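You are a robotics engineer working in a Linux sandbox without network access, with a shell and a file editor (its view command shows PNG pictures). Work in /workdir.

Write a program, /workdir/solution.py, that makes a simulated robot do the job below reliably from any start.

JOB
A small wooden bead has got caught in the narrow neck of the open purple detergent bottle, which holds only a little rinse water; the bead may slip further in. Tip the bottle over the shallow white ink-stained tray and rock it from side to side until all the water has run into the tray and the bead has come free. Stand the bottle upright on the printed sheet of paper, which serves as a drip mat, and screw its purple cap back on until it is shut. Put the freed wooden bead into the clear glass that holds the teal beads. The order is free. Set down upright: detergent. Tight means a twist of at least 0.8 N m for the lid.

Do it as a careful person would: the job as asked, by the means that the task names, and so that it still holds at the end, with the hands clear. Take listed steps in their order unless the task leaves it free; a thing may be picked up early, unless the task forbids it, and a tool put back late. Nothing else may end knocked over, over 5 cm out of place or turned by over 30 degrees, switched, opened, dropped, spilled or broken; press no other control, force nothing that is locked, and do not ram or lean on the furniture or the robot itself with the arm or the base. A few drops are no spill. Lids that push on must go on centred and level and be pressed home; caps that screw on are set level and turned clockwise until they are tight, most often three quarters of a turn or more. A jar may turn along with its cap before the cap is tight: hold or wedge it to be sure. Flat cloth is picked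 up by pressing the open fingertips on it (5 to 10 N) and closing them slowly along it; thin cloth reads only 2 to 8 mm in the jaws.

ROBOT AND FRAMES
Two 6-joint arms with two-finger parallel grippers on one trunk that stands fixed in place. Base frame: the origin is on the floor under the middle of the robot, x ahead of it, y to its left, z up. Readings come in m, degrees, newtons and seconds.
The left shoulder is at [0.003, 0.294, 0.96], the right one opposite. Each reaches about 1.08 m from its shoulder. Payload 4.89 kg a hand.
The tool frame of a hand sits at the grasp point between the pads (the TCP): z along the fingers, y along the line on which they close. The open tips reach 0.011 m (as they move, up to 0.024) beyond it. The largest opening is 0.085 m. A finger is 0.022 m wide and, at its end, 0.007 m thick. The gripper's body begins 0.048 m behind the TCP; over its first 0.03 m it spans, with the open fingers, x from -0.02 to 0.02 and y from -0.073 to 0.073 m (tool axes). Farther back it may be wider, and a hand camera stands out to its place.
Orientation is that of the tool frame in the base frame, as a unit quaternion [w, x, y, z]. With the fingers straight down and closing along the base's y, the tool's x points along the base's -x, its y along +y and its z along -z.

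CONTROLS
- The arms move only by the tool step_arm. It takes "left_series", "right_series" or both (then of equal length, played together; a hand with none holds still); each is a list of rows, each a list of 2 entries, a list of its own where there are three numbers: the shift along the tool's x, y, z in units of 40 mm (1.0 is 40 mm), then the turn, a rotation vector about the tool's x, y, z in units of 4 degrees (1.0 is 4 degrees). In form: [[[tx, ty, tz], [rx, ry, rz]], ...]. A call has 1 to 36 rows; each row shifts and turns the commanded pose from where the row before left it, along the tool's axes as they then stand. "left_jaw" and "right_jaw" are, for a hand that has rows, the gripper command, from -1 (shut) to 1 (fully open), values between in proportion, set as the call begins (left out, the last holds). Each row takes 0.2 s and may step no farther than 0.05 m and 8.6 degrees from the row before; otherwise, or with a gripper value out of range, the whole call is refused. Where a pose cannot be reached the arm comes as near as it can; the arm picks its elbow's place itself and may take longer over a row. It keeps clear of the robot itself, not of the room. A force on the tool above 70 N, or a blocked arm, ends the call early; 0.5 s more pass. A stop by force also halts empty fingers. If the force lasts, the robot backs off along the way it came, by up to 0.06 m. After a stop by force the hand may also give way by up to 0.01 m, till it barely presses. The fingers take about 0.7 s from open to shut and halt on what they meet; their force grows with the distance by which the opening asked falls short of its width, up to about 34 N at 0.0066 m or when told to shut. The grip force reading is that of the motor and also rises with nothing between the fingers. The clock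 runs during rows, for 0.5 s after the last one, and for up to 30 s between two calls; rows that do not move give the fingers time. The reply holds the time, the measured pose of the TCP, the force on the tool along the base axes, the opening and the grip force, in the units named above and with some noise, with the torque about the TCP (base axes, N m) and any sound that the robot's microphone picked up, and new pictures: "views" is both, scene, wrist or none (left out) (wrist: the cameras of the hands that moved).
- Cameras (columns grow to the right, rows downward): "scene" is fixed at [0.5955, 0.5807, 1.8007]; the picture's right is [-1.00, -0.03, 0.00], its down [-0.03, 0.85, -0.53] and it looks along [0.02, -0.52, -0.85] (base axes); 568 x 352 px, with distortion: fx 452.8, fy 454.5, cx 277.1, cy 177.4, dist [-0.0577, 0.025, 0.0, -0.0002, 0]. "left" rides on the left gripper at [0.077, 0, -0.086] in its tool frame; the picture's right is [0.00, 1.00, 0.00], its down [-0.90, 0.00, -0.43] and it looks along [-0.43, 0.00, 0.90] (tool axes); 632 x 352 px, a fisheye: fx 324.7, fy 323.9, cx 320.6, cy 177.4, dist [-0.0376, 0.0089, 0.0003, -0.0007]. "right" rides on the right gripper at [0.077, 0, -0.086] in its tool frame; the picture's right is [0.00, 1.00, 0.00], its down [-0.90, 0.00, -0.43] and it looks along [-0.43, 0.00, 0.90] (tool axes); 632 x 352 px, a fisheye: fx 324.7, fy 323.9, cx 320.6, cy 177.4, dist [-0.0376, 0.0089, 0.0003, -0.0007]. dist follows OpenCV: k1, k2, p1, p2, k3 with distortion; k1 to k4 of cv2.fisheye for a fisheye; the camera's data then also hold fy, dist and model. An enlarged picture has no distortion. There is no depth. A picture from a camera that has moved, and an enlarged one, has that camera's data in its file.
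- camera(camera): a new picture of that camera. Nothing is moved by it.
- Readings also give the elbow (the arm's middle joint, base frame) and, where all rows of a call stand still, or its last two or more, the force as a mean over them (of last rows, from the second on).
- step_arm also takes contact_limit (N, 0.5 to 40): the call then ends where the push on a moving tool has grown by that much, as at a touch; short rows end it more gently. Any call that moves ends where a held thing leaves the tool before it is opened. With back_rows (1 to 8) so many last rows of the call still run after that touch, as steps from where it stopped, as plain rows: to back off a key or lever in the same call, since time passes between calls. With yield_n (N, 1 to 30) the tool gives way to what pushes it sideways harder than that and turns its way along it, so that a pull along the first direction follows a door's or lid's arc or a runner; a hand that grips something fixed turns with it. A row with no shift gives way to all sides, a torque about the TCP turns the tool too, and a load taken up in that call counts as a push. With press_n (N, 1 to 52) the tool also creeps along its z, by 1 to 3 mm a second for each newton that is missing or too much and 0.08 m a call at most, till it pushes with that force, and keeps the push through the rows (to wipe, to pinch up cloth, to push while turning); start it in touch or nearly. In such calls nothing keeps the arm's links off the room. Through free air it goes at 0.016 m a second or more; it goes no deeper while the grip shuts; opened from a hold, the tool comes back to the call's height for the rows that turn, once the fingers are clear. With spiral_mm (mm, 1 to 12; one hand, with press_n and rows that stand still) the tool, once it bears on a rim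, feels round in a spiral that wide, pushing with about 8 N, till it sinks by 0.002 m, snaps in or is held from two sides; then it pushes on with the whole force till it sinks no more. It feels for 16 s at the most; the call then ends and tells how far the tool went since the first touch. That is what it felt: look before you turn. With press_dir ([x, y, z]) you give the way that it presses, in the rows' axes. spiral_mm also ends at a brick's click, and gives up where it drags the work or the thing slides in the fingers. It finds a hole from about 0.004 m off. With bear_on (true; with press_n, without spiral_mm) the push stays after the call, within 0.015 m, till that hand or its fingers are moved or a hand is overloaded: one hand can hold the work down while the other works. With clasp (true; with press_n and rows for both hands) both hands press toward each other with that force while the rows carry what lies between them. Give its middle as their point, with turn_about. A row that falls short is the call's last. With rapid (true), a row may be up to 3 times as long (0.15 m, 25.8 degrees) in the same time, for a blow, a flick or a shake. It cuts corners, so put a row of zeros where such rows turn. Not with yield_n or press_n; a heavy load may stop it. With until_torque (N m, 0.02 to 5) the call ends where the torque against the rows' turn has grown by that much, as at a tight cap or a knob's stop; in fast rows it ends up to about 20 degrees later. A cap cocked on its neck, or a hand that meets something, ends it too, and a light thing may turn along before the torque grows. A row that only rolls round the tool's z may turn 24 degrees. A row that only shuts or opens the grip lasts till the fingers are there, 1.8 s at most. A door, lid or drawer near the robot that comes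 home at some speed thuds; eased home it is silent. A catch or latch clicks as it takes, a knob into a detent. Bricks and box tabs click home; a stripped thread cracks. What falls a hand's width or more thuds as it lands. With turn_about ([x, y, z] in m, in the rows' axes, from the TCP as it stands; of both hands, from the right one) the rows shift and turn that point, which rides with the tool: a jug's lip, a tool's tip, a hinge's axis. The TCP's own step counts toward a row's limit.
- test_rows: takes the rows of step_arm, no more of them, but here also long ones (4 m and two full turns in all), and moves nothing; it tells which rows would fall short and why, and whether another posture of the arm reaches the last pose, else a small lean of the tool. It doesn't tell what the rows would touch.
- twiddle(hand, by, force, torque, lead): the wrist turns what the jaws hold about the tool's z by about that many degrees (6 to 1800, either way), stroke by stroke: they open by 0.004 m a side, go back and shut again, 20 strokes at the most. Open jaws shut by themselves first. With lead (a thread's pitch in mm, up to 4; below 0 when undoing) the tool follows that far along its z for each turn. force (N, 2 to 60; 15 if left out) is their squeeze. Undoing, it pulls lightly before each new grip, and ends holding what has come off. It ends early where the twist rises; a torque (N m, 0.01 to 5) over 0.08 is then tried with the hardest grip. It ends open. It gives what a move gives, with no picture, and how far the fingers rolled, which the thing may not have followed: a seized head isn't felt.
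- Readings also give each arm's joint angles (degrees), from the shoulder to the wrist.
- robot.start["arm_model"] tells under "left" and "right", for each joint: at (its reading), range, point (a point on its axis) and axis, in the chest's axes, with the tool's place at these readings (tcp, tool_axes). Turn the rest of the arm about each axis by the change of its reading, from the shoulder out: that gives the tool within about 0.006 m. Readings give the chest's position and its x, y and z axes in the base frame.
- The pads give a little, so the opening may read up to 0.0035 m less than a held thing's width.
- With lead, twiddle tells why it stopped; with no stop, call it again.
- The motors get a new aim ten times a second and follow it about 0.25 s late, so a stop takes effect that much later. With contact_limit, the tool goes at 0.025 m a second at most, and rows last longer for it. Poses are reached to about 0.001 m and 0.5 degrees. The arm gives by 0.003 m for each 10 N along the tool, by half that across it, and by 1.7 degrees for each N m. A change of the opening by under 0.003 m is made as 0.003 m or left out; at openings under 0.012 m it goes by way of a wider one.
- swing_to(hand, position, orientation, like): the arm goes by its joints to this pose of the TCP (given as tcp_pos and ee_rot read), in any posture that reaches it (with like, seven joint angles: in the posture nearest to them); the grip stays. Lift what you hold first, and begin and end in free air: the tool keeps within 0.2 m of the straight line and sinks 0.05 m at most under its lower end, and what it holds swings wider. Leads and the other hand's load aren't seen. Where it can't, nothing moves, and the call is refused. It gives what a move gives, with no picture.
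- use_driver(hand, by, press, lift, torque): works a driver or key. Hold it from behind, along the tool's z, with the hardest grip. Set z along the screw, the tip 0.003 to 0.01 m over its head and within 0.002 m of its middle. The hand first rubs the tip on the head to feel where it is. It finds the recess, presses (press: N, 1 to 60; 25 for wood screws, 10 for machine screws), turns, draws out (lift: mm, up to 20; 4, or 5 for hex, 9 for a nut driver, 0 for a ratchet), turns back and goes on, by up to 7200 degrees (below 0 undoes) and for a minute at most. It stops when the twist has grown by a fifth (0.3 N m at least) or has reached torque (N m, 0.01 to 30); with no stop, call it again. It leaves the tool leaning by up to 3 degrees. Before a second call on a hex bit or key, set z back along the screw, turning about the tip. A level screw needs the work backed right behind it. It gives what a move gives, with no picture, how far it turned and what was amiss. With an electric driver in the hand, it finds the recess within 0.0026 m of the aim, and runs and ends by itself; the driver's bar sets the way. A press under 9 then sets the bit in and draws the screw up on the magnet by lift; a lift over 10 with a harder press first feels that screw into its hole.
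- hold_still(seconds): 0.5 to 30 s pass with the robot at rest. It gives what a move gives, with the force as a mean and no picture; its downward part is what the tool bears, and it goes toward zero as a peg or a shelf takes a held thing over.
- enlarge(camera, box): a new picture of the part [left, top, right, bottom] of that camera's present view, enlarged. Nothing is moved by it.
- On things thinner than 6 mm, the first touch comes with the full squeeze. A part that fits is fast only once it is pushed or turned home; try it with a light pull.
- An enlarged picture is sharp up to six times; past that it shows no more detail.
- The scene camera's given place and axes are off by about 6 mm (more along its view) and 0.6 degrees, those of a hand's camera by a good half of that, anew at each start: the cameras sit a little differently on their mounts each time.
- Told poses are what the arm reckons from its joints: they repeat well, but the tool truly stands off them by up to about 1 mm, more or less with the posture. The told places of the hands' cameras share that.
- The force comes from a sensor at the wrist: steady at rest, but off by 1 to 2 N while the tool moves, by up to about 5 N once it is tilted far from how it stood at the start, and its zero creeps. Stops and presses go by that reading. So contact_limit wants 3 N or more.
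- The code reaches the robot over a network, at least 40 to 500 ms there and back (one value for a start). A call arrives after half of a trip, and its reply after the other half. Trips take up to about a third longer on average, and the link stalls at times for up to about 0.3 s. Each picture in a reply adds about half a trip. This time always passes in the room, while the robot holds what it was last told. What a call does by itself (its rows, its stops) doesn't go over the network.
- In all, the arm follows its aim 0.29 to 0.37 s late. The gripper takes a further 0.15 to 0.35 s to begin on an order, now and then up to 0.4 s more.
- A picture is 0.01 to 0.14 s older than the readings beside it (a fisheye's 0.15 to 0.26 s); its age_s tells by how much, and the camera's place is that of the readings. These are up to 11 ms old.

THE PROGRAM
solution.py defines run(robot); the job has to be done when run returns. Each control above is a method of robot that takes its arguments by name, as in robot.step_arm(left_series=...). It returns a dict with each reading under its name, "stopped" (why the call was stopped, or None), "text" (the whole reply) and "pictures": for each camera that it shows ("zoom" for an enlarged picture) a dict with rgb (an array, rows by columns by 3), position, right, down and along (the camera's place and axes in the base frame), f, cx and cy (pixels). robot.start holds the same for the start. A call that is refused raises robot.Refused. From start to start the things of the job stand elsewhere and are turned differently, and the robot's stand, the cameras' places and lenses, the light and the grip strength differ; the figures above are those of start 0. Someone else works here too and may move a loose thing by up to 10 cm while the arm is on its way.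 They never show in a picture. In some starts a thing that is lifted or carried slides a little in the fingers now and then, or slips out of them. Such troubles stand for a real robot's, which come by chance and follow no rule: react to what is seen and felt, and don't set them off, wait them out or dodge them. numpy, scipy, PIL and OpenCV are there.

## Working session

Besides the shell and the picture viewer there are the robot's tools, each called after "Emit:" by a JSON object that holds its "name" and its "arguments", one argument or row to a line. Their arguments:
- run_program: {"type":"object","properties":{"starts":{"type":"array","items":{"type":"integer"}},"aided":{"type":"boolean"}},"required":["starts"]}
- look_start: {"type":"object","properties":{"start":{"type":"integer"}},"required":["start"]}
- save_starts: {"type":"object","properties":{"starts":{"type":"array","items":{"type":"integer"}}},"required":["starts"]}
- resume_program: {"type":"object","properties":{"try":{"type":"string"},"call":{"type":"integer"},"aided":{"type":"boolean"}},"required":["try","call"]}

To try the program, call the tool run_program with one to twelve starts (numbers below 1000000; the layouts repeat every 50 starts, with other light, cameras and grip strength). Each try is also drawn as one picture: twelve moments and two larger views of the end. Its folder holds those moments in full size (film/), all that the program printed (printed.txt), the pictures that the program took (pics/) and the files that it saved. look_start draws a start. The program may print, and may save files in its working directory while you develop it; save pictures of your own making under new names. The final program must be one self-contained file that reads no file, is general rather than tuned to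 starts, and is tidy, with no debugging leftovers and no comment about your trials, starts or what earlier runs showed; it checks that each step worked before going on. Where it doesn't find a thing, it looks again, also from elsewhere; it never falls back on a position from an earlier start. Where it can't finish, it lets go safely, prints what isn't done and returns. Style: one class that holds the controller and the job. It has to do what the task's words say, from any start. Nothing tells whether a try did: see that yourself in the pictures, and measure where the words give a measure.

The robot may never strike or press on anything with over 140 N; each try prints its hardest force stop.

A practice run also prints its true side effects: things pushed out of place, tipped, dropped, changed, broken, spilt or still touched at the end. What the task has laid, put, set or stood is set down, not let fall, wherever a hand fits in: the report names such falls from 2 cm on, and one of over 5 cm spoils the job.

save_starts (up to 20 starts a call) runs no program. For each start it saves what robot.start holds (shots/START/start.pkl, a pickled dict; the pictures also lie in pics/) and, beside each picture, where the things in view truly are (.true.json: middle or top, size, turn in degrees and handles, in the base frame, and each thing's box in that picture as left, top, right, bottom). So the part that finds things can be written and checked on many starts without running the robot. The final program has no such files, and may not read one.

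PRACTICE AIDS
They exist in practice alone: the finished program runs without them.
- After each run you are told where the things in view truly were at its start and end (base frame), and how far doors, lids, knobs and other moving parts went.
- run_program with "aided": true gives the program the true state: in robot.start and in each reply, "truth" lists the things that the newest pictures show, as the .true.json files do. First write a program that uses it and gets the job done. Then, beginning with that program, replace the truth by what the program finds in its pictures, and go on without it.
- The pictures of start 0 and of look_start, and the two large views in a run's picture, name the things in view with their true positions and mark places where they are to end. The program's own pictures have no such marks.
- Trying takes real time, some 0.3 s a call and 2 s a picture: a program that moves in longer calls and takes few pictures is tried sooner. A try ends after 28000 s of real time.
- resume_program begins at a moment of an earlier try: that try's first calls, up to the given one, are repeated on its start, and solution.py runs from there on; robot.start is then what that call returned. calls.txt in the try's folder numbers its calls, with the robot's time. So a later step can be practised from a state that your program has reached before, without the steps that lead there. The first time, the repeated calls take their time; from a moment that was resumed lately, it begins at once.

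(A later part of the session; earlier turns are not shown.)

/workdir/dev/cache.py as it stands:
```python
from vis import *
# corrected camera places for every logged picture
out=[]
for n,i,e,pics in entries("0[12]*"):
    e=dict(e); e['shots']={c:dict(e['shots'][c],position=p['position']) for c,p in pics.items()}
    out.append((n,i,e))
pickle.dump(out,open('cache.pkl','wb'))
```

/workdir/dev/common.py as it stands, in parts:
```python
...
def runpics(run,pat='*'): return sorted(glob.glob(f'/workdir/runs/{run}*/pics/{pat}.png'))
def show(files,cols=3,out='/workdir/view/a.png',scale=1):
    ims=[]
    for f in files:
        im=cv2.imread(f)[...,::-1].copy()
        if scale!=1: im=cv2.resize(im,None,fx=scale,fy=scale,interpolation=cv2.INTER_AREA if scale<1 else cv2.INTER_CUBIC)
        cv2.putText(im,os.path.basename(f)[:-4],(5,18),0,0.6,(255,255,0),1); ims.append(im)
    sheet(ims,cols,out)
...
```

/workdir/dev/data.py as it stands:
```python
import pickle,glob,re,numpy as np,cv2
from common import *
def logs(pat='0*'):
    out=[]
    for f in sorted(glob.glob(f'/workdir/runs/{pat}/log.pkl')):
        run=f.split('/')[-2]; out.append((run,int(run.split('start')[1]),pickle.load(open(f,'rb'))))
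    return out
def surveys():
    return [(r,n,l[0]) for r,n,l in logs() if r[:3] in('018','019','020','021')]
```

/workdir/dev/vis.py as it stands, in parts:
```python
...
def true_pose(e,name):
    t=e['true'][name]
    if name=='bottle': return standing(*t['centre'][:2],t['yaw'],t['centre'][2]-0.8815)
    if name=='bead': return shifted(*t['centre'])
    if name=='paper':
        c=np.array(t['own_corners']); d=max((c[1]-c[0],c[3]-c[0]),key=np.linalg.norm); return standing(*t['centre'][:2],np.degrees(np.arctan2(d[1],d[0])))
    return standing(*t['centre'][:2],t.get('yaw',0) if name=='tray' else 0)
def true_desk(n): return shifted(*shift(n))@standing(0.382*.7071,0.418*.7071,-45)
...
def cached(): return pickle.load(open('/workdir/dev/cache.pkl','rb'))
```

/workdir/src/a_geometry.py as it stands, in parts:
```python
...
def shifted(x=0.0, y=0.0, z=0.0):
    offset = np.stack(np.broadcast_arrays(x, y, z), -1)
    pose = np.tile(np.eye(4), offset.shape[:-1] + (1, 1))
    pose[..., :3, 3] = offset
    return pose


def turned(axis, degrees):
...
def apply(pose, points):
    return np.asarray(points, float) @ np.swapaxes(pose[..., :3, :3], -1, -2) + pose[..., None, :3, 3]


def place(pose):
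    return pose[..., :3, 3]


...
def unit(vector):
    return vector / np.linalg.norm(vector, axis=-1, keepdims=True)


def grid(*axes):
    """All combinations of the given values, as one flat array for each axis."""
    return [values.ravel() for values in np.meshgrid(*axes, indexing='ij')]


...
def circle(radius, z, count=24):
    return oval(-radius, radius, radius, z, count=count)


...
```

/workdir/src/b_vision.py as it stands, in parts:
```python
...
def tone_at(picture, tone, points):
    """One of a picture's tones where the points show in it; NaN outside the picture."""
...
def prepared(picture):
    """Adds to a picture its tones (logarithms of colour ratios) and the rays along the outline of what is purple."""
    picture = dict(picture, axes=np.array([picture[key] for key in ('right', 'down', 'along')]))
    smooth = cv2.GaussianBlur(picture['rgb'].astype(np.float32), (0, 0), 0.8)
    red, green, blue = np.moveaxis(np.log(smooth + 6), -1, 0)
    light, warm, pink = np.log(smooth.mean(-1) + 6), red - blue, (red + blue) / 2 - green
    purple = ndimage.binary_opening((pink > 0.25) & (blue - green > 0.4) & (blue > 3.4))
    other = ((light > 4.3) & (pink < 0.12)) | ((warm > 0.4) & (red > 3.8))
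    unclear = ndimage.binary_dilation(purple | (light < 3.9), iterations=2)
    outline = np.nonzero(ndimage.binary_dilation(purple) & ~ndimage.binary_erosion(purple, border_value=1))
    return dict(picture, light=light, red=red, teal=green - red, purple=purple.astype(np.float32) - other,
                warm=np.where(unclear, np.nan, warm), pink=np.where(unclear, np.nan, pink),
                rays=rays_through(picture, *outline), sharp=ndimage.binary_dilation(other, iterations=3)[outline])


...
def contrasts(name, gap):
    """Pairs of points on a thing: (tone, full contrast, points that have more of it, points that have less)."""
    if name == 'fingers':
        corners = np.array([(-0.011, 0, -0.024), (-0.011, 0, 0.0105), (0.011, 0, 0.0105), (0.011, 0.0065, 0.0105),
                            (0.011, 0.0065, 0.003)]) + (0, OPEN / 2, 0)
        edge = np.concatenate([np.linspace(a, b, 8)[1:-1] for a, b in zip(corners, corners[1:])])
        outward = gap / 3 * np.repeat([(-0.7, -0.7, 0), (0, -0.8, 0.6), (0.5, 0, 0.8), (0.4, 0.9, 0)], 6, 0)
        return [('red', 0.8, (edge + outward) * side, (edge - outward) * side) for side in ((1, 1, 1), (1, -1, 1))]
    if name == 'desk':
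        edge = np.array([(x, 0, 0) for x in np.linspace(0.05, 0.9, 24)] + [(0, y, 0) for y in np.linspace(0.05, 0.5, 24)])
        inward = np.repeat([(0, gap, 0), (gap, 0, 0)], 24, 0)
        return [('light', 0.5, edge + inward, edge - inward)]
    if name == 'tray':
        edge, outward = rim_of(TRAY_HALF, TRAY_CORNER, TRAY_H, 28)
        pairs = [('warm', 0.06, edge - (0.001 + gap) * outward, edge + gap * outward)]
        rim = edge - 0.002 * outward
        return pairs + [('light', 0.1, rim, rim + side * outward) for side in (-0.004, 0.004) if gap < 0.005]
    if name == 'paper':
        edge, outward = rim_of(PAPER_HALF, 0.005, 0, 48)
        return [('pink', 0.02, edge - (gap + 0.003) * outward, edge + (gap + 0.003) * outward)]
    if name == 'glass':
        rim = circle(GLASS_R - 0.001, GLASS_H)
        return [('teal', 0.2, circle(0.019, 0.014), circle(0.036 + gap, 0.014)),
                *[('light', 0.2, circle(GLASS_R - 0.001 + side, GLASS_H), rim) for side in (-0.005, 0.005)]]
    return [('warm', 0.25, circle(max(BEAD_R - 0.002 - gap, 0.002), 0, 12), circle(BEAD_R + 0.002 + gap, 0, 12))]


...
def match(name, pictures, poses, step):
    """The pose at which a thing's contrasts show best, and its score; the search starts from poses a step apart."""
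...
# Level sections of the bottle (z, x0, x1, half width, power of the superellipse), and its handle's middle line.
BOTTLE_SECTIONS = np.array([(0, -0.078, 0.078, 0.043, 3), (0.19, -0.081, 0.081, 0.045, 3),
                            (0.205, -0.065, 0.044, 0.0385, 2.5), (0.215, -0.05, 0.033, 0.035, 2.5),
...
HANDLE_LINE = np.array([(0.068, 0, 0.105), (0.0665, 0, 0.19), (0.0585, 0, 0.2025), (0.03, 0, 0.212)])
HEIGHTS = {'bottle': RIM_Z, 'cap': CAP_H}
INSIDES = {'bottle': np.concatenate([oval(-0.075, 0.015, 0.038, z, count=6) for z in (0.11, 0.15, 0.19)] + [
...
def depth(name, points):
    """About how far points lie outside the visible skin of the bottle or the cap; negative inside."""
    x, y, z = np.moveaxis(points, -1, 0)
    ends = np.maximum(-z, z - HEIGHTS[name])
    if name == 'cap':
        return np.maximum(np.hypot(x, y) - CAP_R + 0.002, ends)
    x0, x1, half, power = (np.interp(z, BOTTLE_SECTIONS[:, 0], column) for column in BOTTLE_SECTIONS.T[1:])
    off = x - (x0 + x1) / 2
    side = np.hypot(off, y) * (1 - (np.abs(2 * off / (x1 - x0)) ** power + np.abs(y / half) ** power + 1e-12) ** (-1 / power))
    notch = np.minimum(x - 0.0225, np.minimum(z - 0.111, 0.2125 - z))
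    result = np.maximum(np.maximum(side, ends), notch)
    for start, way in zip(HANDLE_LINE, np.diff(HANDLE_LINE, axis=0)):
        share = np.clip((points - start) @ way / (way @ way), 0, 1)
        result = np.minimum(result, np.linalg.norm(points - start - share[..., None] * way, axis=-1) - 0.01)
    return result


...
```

```bash
cd /workdir && python3 - <<'E'
s=open('src/b_vision.py').read()
a=s.index("BOTTLE_SECTIONS = "); b=s.index("HEIGHTS = ")
s=s[:a]+'''BOTTLE_SECTIONS = np.array([(0, -0.08, 0.081, 0.045, 2.8), (0.191, -0.08, 0.081, 0.045, 3),
                            (0.207, -0.063, 0.05, 0.039, 2.7), (0.212, -0.053, 0.033, 0.036, 2.7),
                            (0.226, -0.0335, 0.0335, 0.0345, 2.5), (0.237, -0.026, 0.026, 0.0265, 2)])
HANDLE_LINE = np.array([(0.0675, 0, 0.105), (0.0665, 0, 0.192), (0.0585, 0, 0.2035), (0.03, 0, 0.213)])
'''+s[b:]
s=s.replace("np.minimum(z - 0.111, 0.2125 - z)","np.minimum(z - 0.1115, 0.21 - z)").replace("axis=-1) - 0.01)","axis=-1) - 0.011)")
open('src/b_vision.py','w').write(s)
E
cd dev && python3 ev7.py | tail -3; cat > v9.py <<'E'
from vis import *
import os
print(sorted(os.listdir('/workdir/runs/018_start21/pics'))[-8:]); print(open('/workdir/runs/018_start21/printed.txt').read()[-900:])
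show(runpics('018_start21')[-3:]+sorted(glob.glob('/workdir/runs/018_start21/film/*.png'))[-3:],3)
E
python3 v9.py
```

```text
left 59 mean [ 0.5  0.6 -2.0  0.5  7.3] std [2.6 1.9 1.7 0.9 1.1] min score 4.8 worst [10.1  0.7 -6.8  0.1  1.1  8.5] [10.1  6.7  0.9 -0.8  1.2  7.5] [15.0 -6.2  0.6 -2.9  0.1  7.2]
right 47 mean [1.4 0.7 0.5 0.4 7.6] std [1.2 1.7 1.9 0.7 0.8] min score 5.5 worst [13.0  1.2 -4.7  2.3 -0.1  8.5] [ 6.0  2.2  4.1 -0.2  0.7  7.5] [9.1 3.7 2.7 3.9 1.4 7.5]
left+right 47 mean [ 1.3  0.8 -1.1  0.5  7.1] std [2.0 1.5 1.9 0.7 0.9] min score 5.0 worst [10.1  7.2  0.5 -0.6  0.8  7.2] [1.0 3.6 3.6 0.2 0.6 6.4] [ 4.0 -4.5 -1.3 -2.2  1.8  7.8]
['080_left.json', '080_left.png', '082_left.json', '082_left.png', '083_right.json', '083_right.png', '089_left.json', '089_left.png']
ne 600, in take_handle
    self.view_from('left', place(self.at['bottle'] @ shifted(z=0.15)), 0.36, 'bottle', 70,
    ~~~~~~~~~~~~~~^^^^^^^^^^^^^^^^^^^^^^^^^^^^^^^^^^^^^^^^^^^^^^^^^^^^^^^^^^^^^^^^^^^^^^^^
                   np.concatenate([way, [self.joints('right')]]))
                   ^^^^^^^^^^^^^^^^^^^^^^^^^^^^^^^^^^^^^^^^^^^^^^
  File "solution.py", line 429, in view_from
    self.go_to_any(hand, poses[clear], cost[clear])
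    ~~~~~~~~~~~~~~^^^^^^^^^^^^^^^^^^^^^^^^^^^^^^^^^
  File "solution.py", line 390, in go_to_any
    self.move(hand, path, 0.6 if self.held[hand] else 1.0)
    ~~~~~~~~~^^^^^^^^^^^^^^^^^^^^^^^^^^^^^^^^^^^^^^^^^^^^^
  File "solution.py", line 302, in move
    raise RuntimeError(f'the {hand} arm was stopped ({stopped})')
RuntimeError: the left arm was stopped (stopped in row 12 (left hand): the held thing left the tool; the commanded pose is now the measured one)
```

View /workdir/view/a.png

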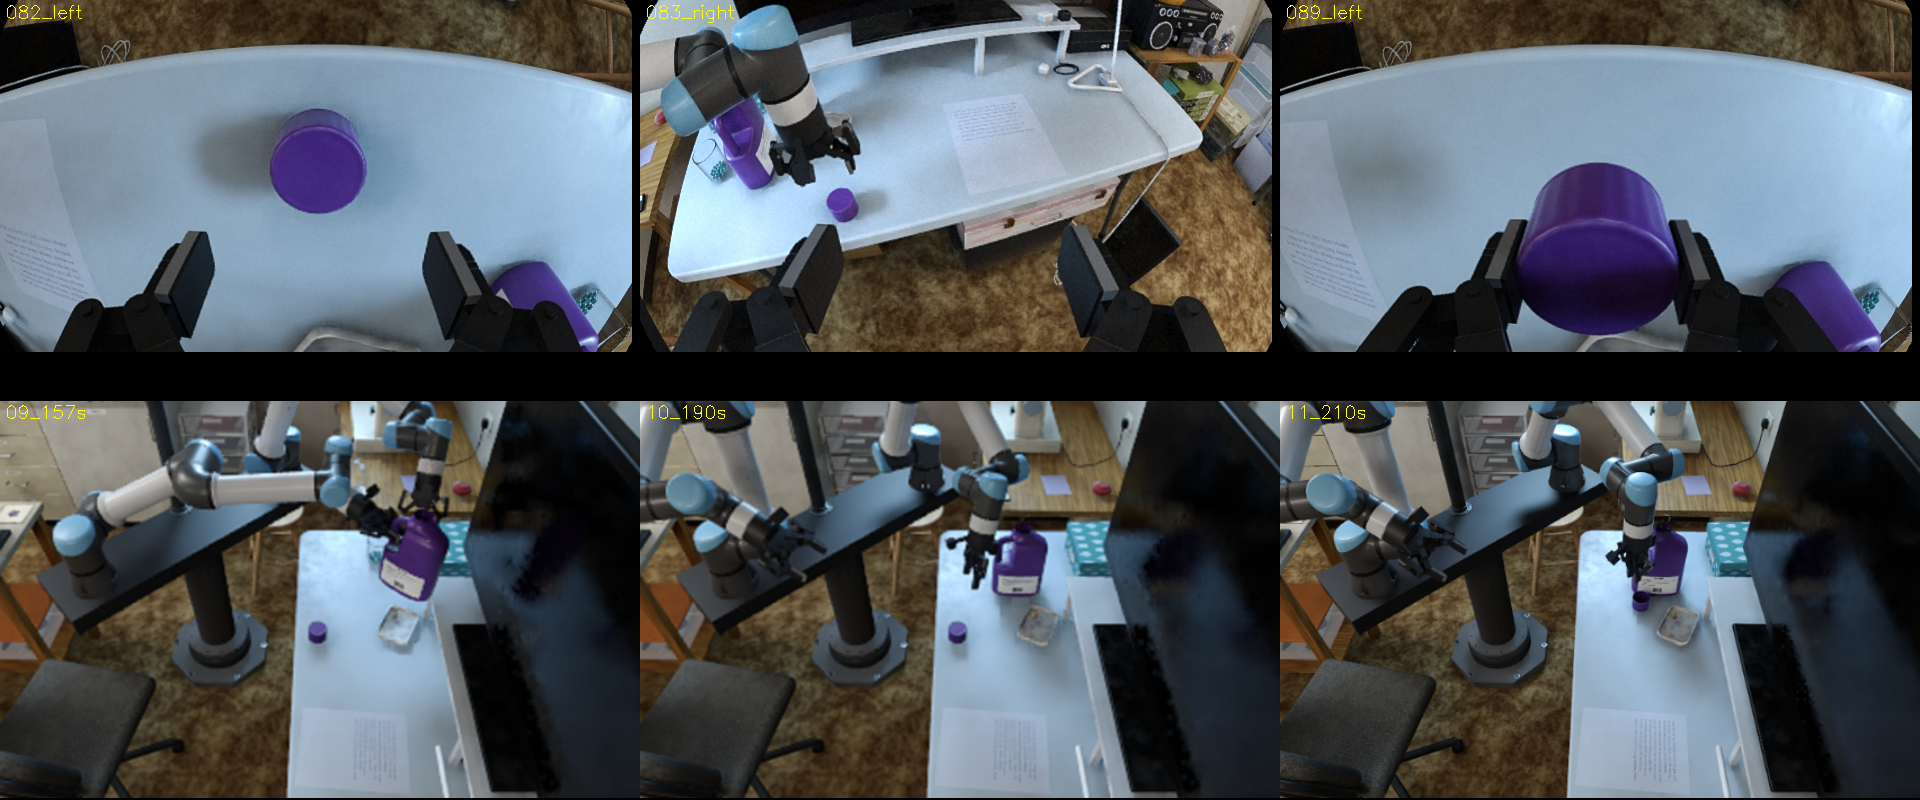

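```bash
cd /workdir/dev && cat > ev8.py <<'E'
from vis import *
import time
np.set_printoptions(precision=2)
R={}; t0=time.time(); rng=np.random.default_rng(0)
for n,i,e in cached():
    if not e['shots'] or (i==0 and rng.random()<.5): continue
    if i and e['name'] not in('tray','bead','glass','paper') and rng.random()<.7: continue
    p=[prepared(p) for p in e['shots'].values()]; desk=true_desk(n)
    for name in ('tray','glass','paper','bead'):
        if i and name!=e['name'] and not (name=='bead' and e['name']=='tray') and rng.random()<.8: continue
        T=true_pose(e,name)
        step={'tray':.011,'glass':.007,'paper':.02,'bead':.005}[name]
        x,y,yaw=grid(np.arange(.02,1.15,step),np.arange(.02,.44,step),np.arange(0,180,10) if name in('tray','paper') else [0])
        poses=desk@shifted(x,y,.011 if name=='bead' else 0)@turned('z',yaw)
        far=np.linalg.norm((place(poses)-place(T))[:,:2],axis=1)>{'paper':.08,'bead':.025}.get(name,.04)
        P,s=match(name,p,poses[far],step)
        if np.linalg.norm((place(P)-place(T))[:2])>.015:
            w=np.nanmax([tone_at(q,'warm',place(P)[None])[0]-np.nanmedian(q['warm'][q['light']>4.6]) for q in p]+[-9])
            R.setdefault(name,[]).append([s,n+i/100,w,*apply(np.linalg.inv(desk),[place(P)])[0,:2]])
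        if name=='bead' and place(T)[2]<.78 and e['name'] in('bead','tray'):
            P,s=match(name,p[:1],T@shifted(*grid(*[np.arange(-.01,.011,.005)]*2)),step); q=p[0]
            R.setdefault('truebead',[]).append([-s,n+i/100,tone_at(q,'warm',place(P)[None])[0]-np.nanmedian(q['warm'][q['light']>4.6]),place(T)[2],np.linalg.norm(place(P)-place(T))*1000])
print(time.time()-t0)
for k,v in R.items(): print(k,len(v),*np.array(sorted(v)[::-1][:10]),sep='\n   ')
E
python3 ev8.py 2>&1 | grep -v Warn
```

```text
207.0689013004303
tray
   93
   [ 0.31  2.12 -0.08  0.55  0.20]
   [ 0.30 10.14  0.13  0.37  0.13]
   [ 0.30 11.12  0.09  0.29  0.09]
   [ 0.29 27.00  0.11  0.20  0.28]
   [0.29 4.09 0.14 0.25 0.17]
   [ 0.29  1.12 -0.04  0.19  0.40]
   [ 0.28 11.00  0.14  0.21  0.11]
   [0.27 3.11 0.16 0.36 0.24]
   [0.27 7.11 0.09 0.25 0.33]
   [0.27 7.04 0.18 0.34 0.40]
glass
   71
   [0.42 1.08 0.03 0.50 0.21]
   [ 0.37 12.16  0.01  0.03  0.24]
   [0.36 6.04 0.04 0.25 0.11]
   [ 0.35 18.03  0.06  0.52  0.02]
   [ 0.34 10.16  0.02  0.18  0.02]
   [ 0.34  6.01 -0.10  0.62  0.10]
   [ 0.33 14.04 -0.21  0.03  0.09]
   [ 0.33 10.03  0.09  0.49  0.03]
   [ 0.33 15.00  0.30  0.72  0.43]
   [ 0.33 30.00 -0.05  0.50  0.42]
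paper
   77
   [0.56 7.01 0.02 0.87 0.08]
   [ 0.53 10.15 -9.00  0.88  0.08]
   [ 0.52 10.07  0.08  0.88  0.08]
   [ 0.52 12.03  0.17  0.15  0.32]
   [ 0.51 12.05 -9.00  0.16  0.32]
   [0.49 8.00 0.16 0.88 0.08]
   [ 0.47  1.15 -9.00  0.88  0.09]
   [ 0.46  6.01 -0.03  0.89  0.09]
   [0.44 6.05 0.04 0.03 0.42]
   [ 0.44 27.00 -0.01  0.04  0.35]
bead
   114
   [ 0.75 36.00  0.54  0.02  0.10]
   [0.74 3.13 0.98 0.42 0.02]
   [ 0.73 13.17  0.18  0.28  0.32]
   [ 0.72 12.14  0.35  0.12  0.39]
   [ 0.70 18.15  0.14  0.15  0.09]
   [ 0.68 15.00  0.28  0.22  0.08]
   [0.67 6.12 0.20 0.60 0.26]
   [ 0.65 12.12  0.36  0.12  0.38]
   [ 0.64 31.00  0.10  0.18  0.14]
   [ 0.64  8.03 -0.08  0.19  0.43]
truebead
   66
   [-0.04  3.04  0.27  0.75 13.89]
   [-0.30  8.03  0.39  0.75 10.02]
   [-0.49 10.17  0.52  0.77  4.34]
   [-0.60 15.17  0.41  0.77  5.72]
   [-0.64  7.04  0.56  0.75  6.21]
   [-0.69 10.04  0.36  0.75  9.44]
   [-0.69 15.14  0.39  0.75  3.24]
   [-0.70 11.04  0.32  0.75  1.24]
   [-0.71 15.04  0.33  0.75  4.48]
   [-0.73 10.14  0.40  0.75  1.57]
```

```bash
cd /workdir
python3 - <<'E'
s=open('src/b_vision.py').read()
s=s.replace("""    return dict(picture, light=light, red=red, teal=green - red, purple=purple.astype(np.float32) - other,
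""","""    tan = np.maximum(warm, np.percentile(warm[light >= np.percentile(light, 70)], 30) + 0.12)
    return dict(picture, light=light, red=red, teal=green - red, tan=tan, purple=purple.astype(np.float32) - other,
""")
s=s.replace("return [('warm', 0.25, circle(max","return [('tan', 0.15, circle(max")
open('src/b_vision.py','w').write(s)
E
cd dev && cat > ev8.py <<'E'
from vis import *
np.set_printoptions(precision=2)
F=[];Tr=[]
for n,i,e in cached():
    if not e['shots'] or (i and e['name'] not in('tray','bead','glass')): continue
    p=[prepared(p) for p in e['shots'].values()][:1]; desk=true_desk(n); T=true_pose(e,'bead')
    poses=desk@shifted(*grid(np.arange(.015,1.15,.005),np.arange(.015,.44,.005)),.011)
    d=unit(place(poses)-p[0]['position'])@unit(place(T)-p[0]['position'])
    P,s=match('bead',p,poses[d<np.cos(.03/np.linalg.norm(place(T)-p[0]['position']))],.005)
    F.append([s,n+i/100,*apply(np.linalg.inv(desk),[place(P)])[0,:2]])
    if place(T)[2]<.78 and e['name'] in('bead','tray'):
        P,s=match('bead',p,T@shifted(*grid(*[np.arange(-.03,.031,.005)]*2)),.005)
        Tr.append([s,n+i/100,bool(e['held']['right']),place(T)[2],np.linalg.norm(place(P)-place(T))*1000])
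print('false',*np.array(sorted(F)[::-1][:8])); Tr=np.array(sorted(Tr)); print('true',*Tr[:10],sep='\n'); f=Tr[Tr[:,2]==0]; print('free',f[:,0].min(),np.sort(f[f[:,3]<.76,4]),np.sort(f[f[:,3]>.76,4]))
E
python3 ev8.py
```

```text
false [1.00 2.17 0.21 0.01] [0.99 8.03 0.42 0.01] [ 0.99 11.17  0.01  0.14] [ 0.97 21.04  0.67  0.01] [ 0.95 11.29  0.07  0.02] [ 0.95 11.14  0.07  0.01] [0.93 8.11 0.41 0.02] [0.93 6.14 0.80 0.01]
true
[0.73 6.14 0.00 0.75 5.24]
[0.79 3.04 1.00 0.75 6.87]
[ 0.79 15.17  0.00  0.77  2.48]
[ 0.85 15.04  1.00  0.75  3.24]
[ 0.86 10.04  1.00  0.75  9.44]
[0.86 6.17 0.00 0.77 4.71]
[0.88 7.04 1.00 0.75 2.83]
[0.89 9.17 0.00 0.77 6.87]
[0.89 1.04 1.00 0.75 1.24]
[0.89 9.14 0.00 0.75 4.75]
free 0.7272379398345947 [0.00 0.56 0.79 0.79 1.11 1.11 1.11 1.11 1.24 1.24 1.24 1.24 1.24 1.24 1.57 1.76 1.76 1.76 1.76 2.00 2.00 2.00 2.22 2.29 2.78 2.78 2.78 2.99 3.14 3.33 3.38 3.38 4.75 4.78 5.24 5.91 6.11
 6.50] [0.56 1.24 2.29 2.48 2.78 2.78 2.83 3.33 3.93 4.71 6.87 7.74]
```

```bash
cd /workdir; ls src dev; wc -l src/*.py; cat src/aided.sh
```

```text
dev:
aided_full.py
cache.pkl
cache.py
common.py
data.py
dbg.py
e1.py
e10.py
e11.py
e2.py
e3.py
e4.py
e5.py
e6.py
e7.py
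e8.py
e9.py
ev1.py
ev2.py
ev3.py
ev4.py
ev5.py
ev6.py
ev7.py
ev8.py
fake.py
fitmodel.py
fitmodel2.py
furn.py
lib.py
model.pkl
prof.py
s1.py
t1.py
t2.py
t3.py
tri.py
v1.py
v2.py
v3.py
v4.py
v5.py
v6.py
v7.py
v8.py
v9.py
vis.py
x1.py

src:
a_geometry.py
aided.sh
b_vision.py
c_control.py
d_aided.py
e_job.py
  229 src/a_geometry.py
  189 src/b_vision.py
  202 src/c_control.py
   78 src/d_aided.py
  359 src/e_job.py
 1057 total
cd /workdir/src; cat a_geometry.py c_control.py d_aided.py e_job.py > ../solution.py
```

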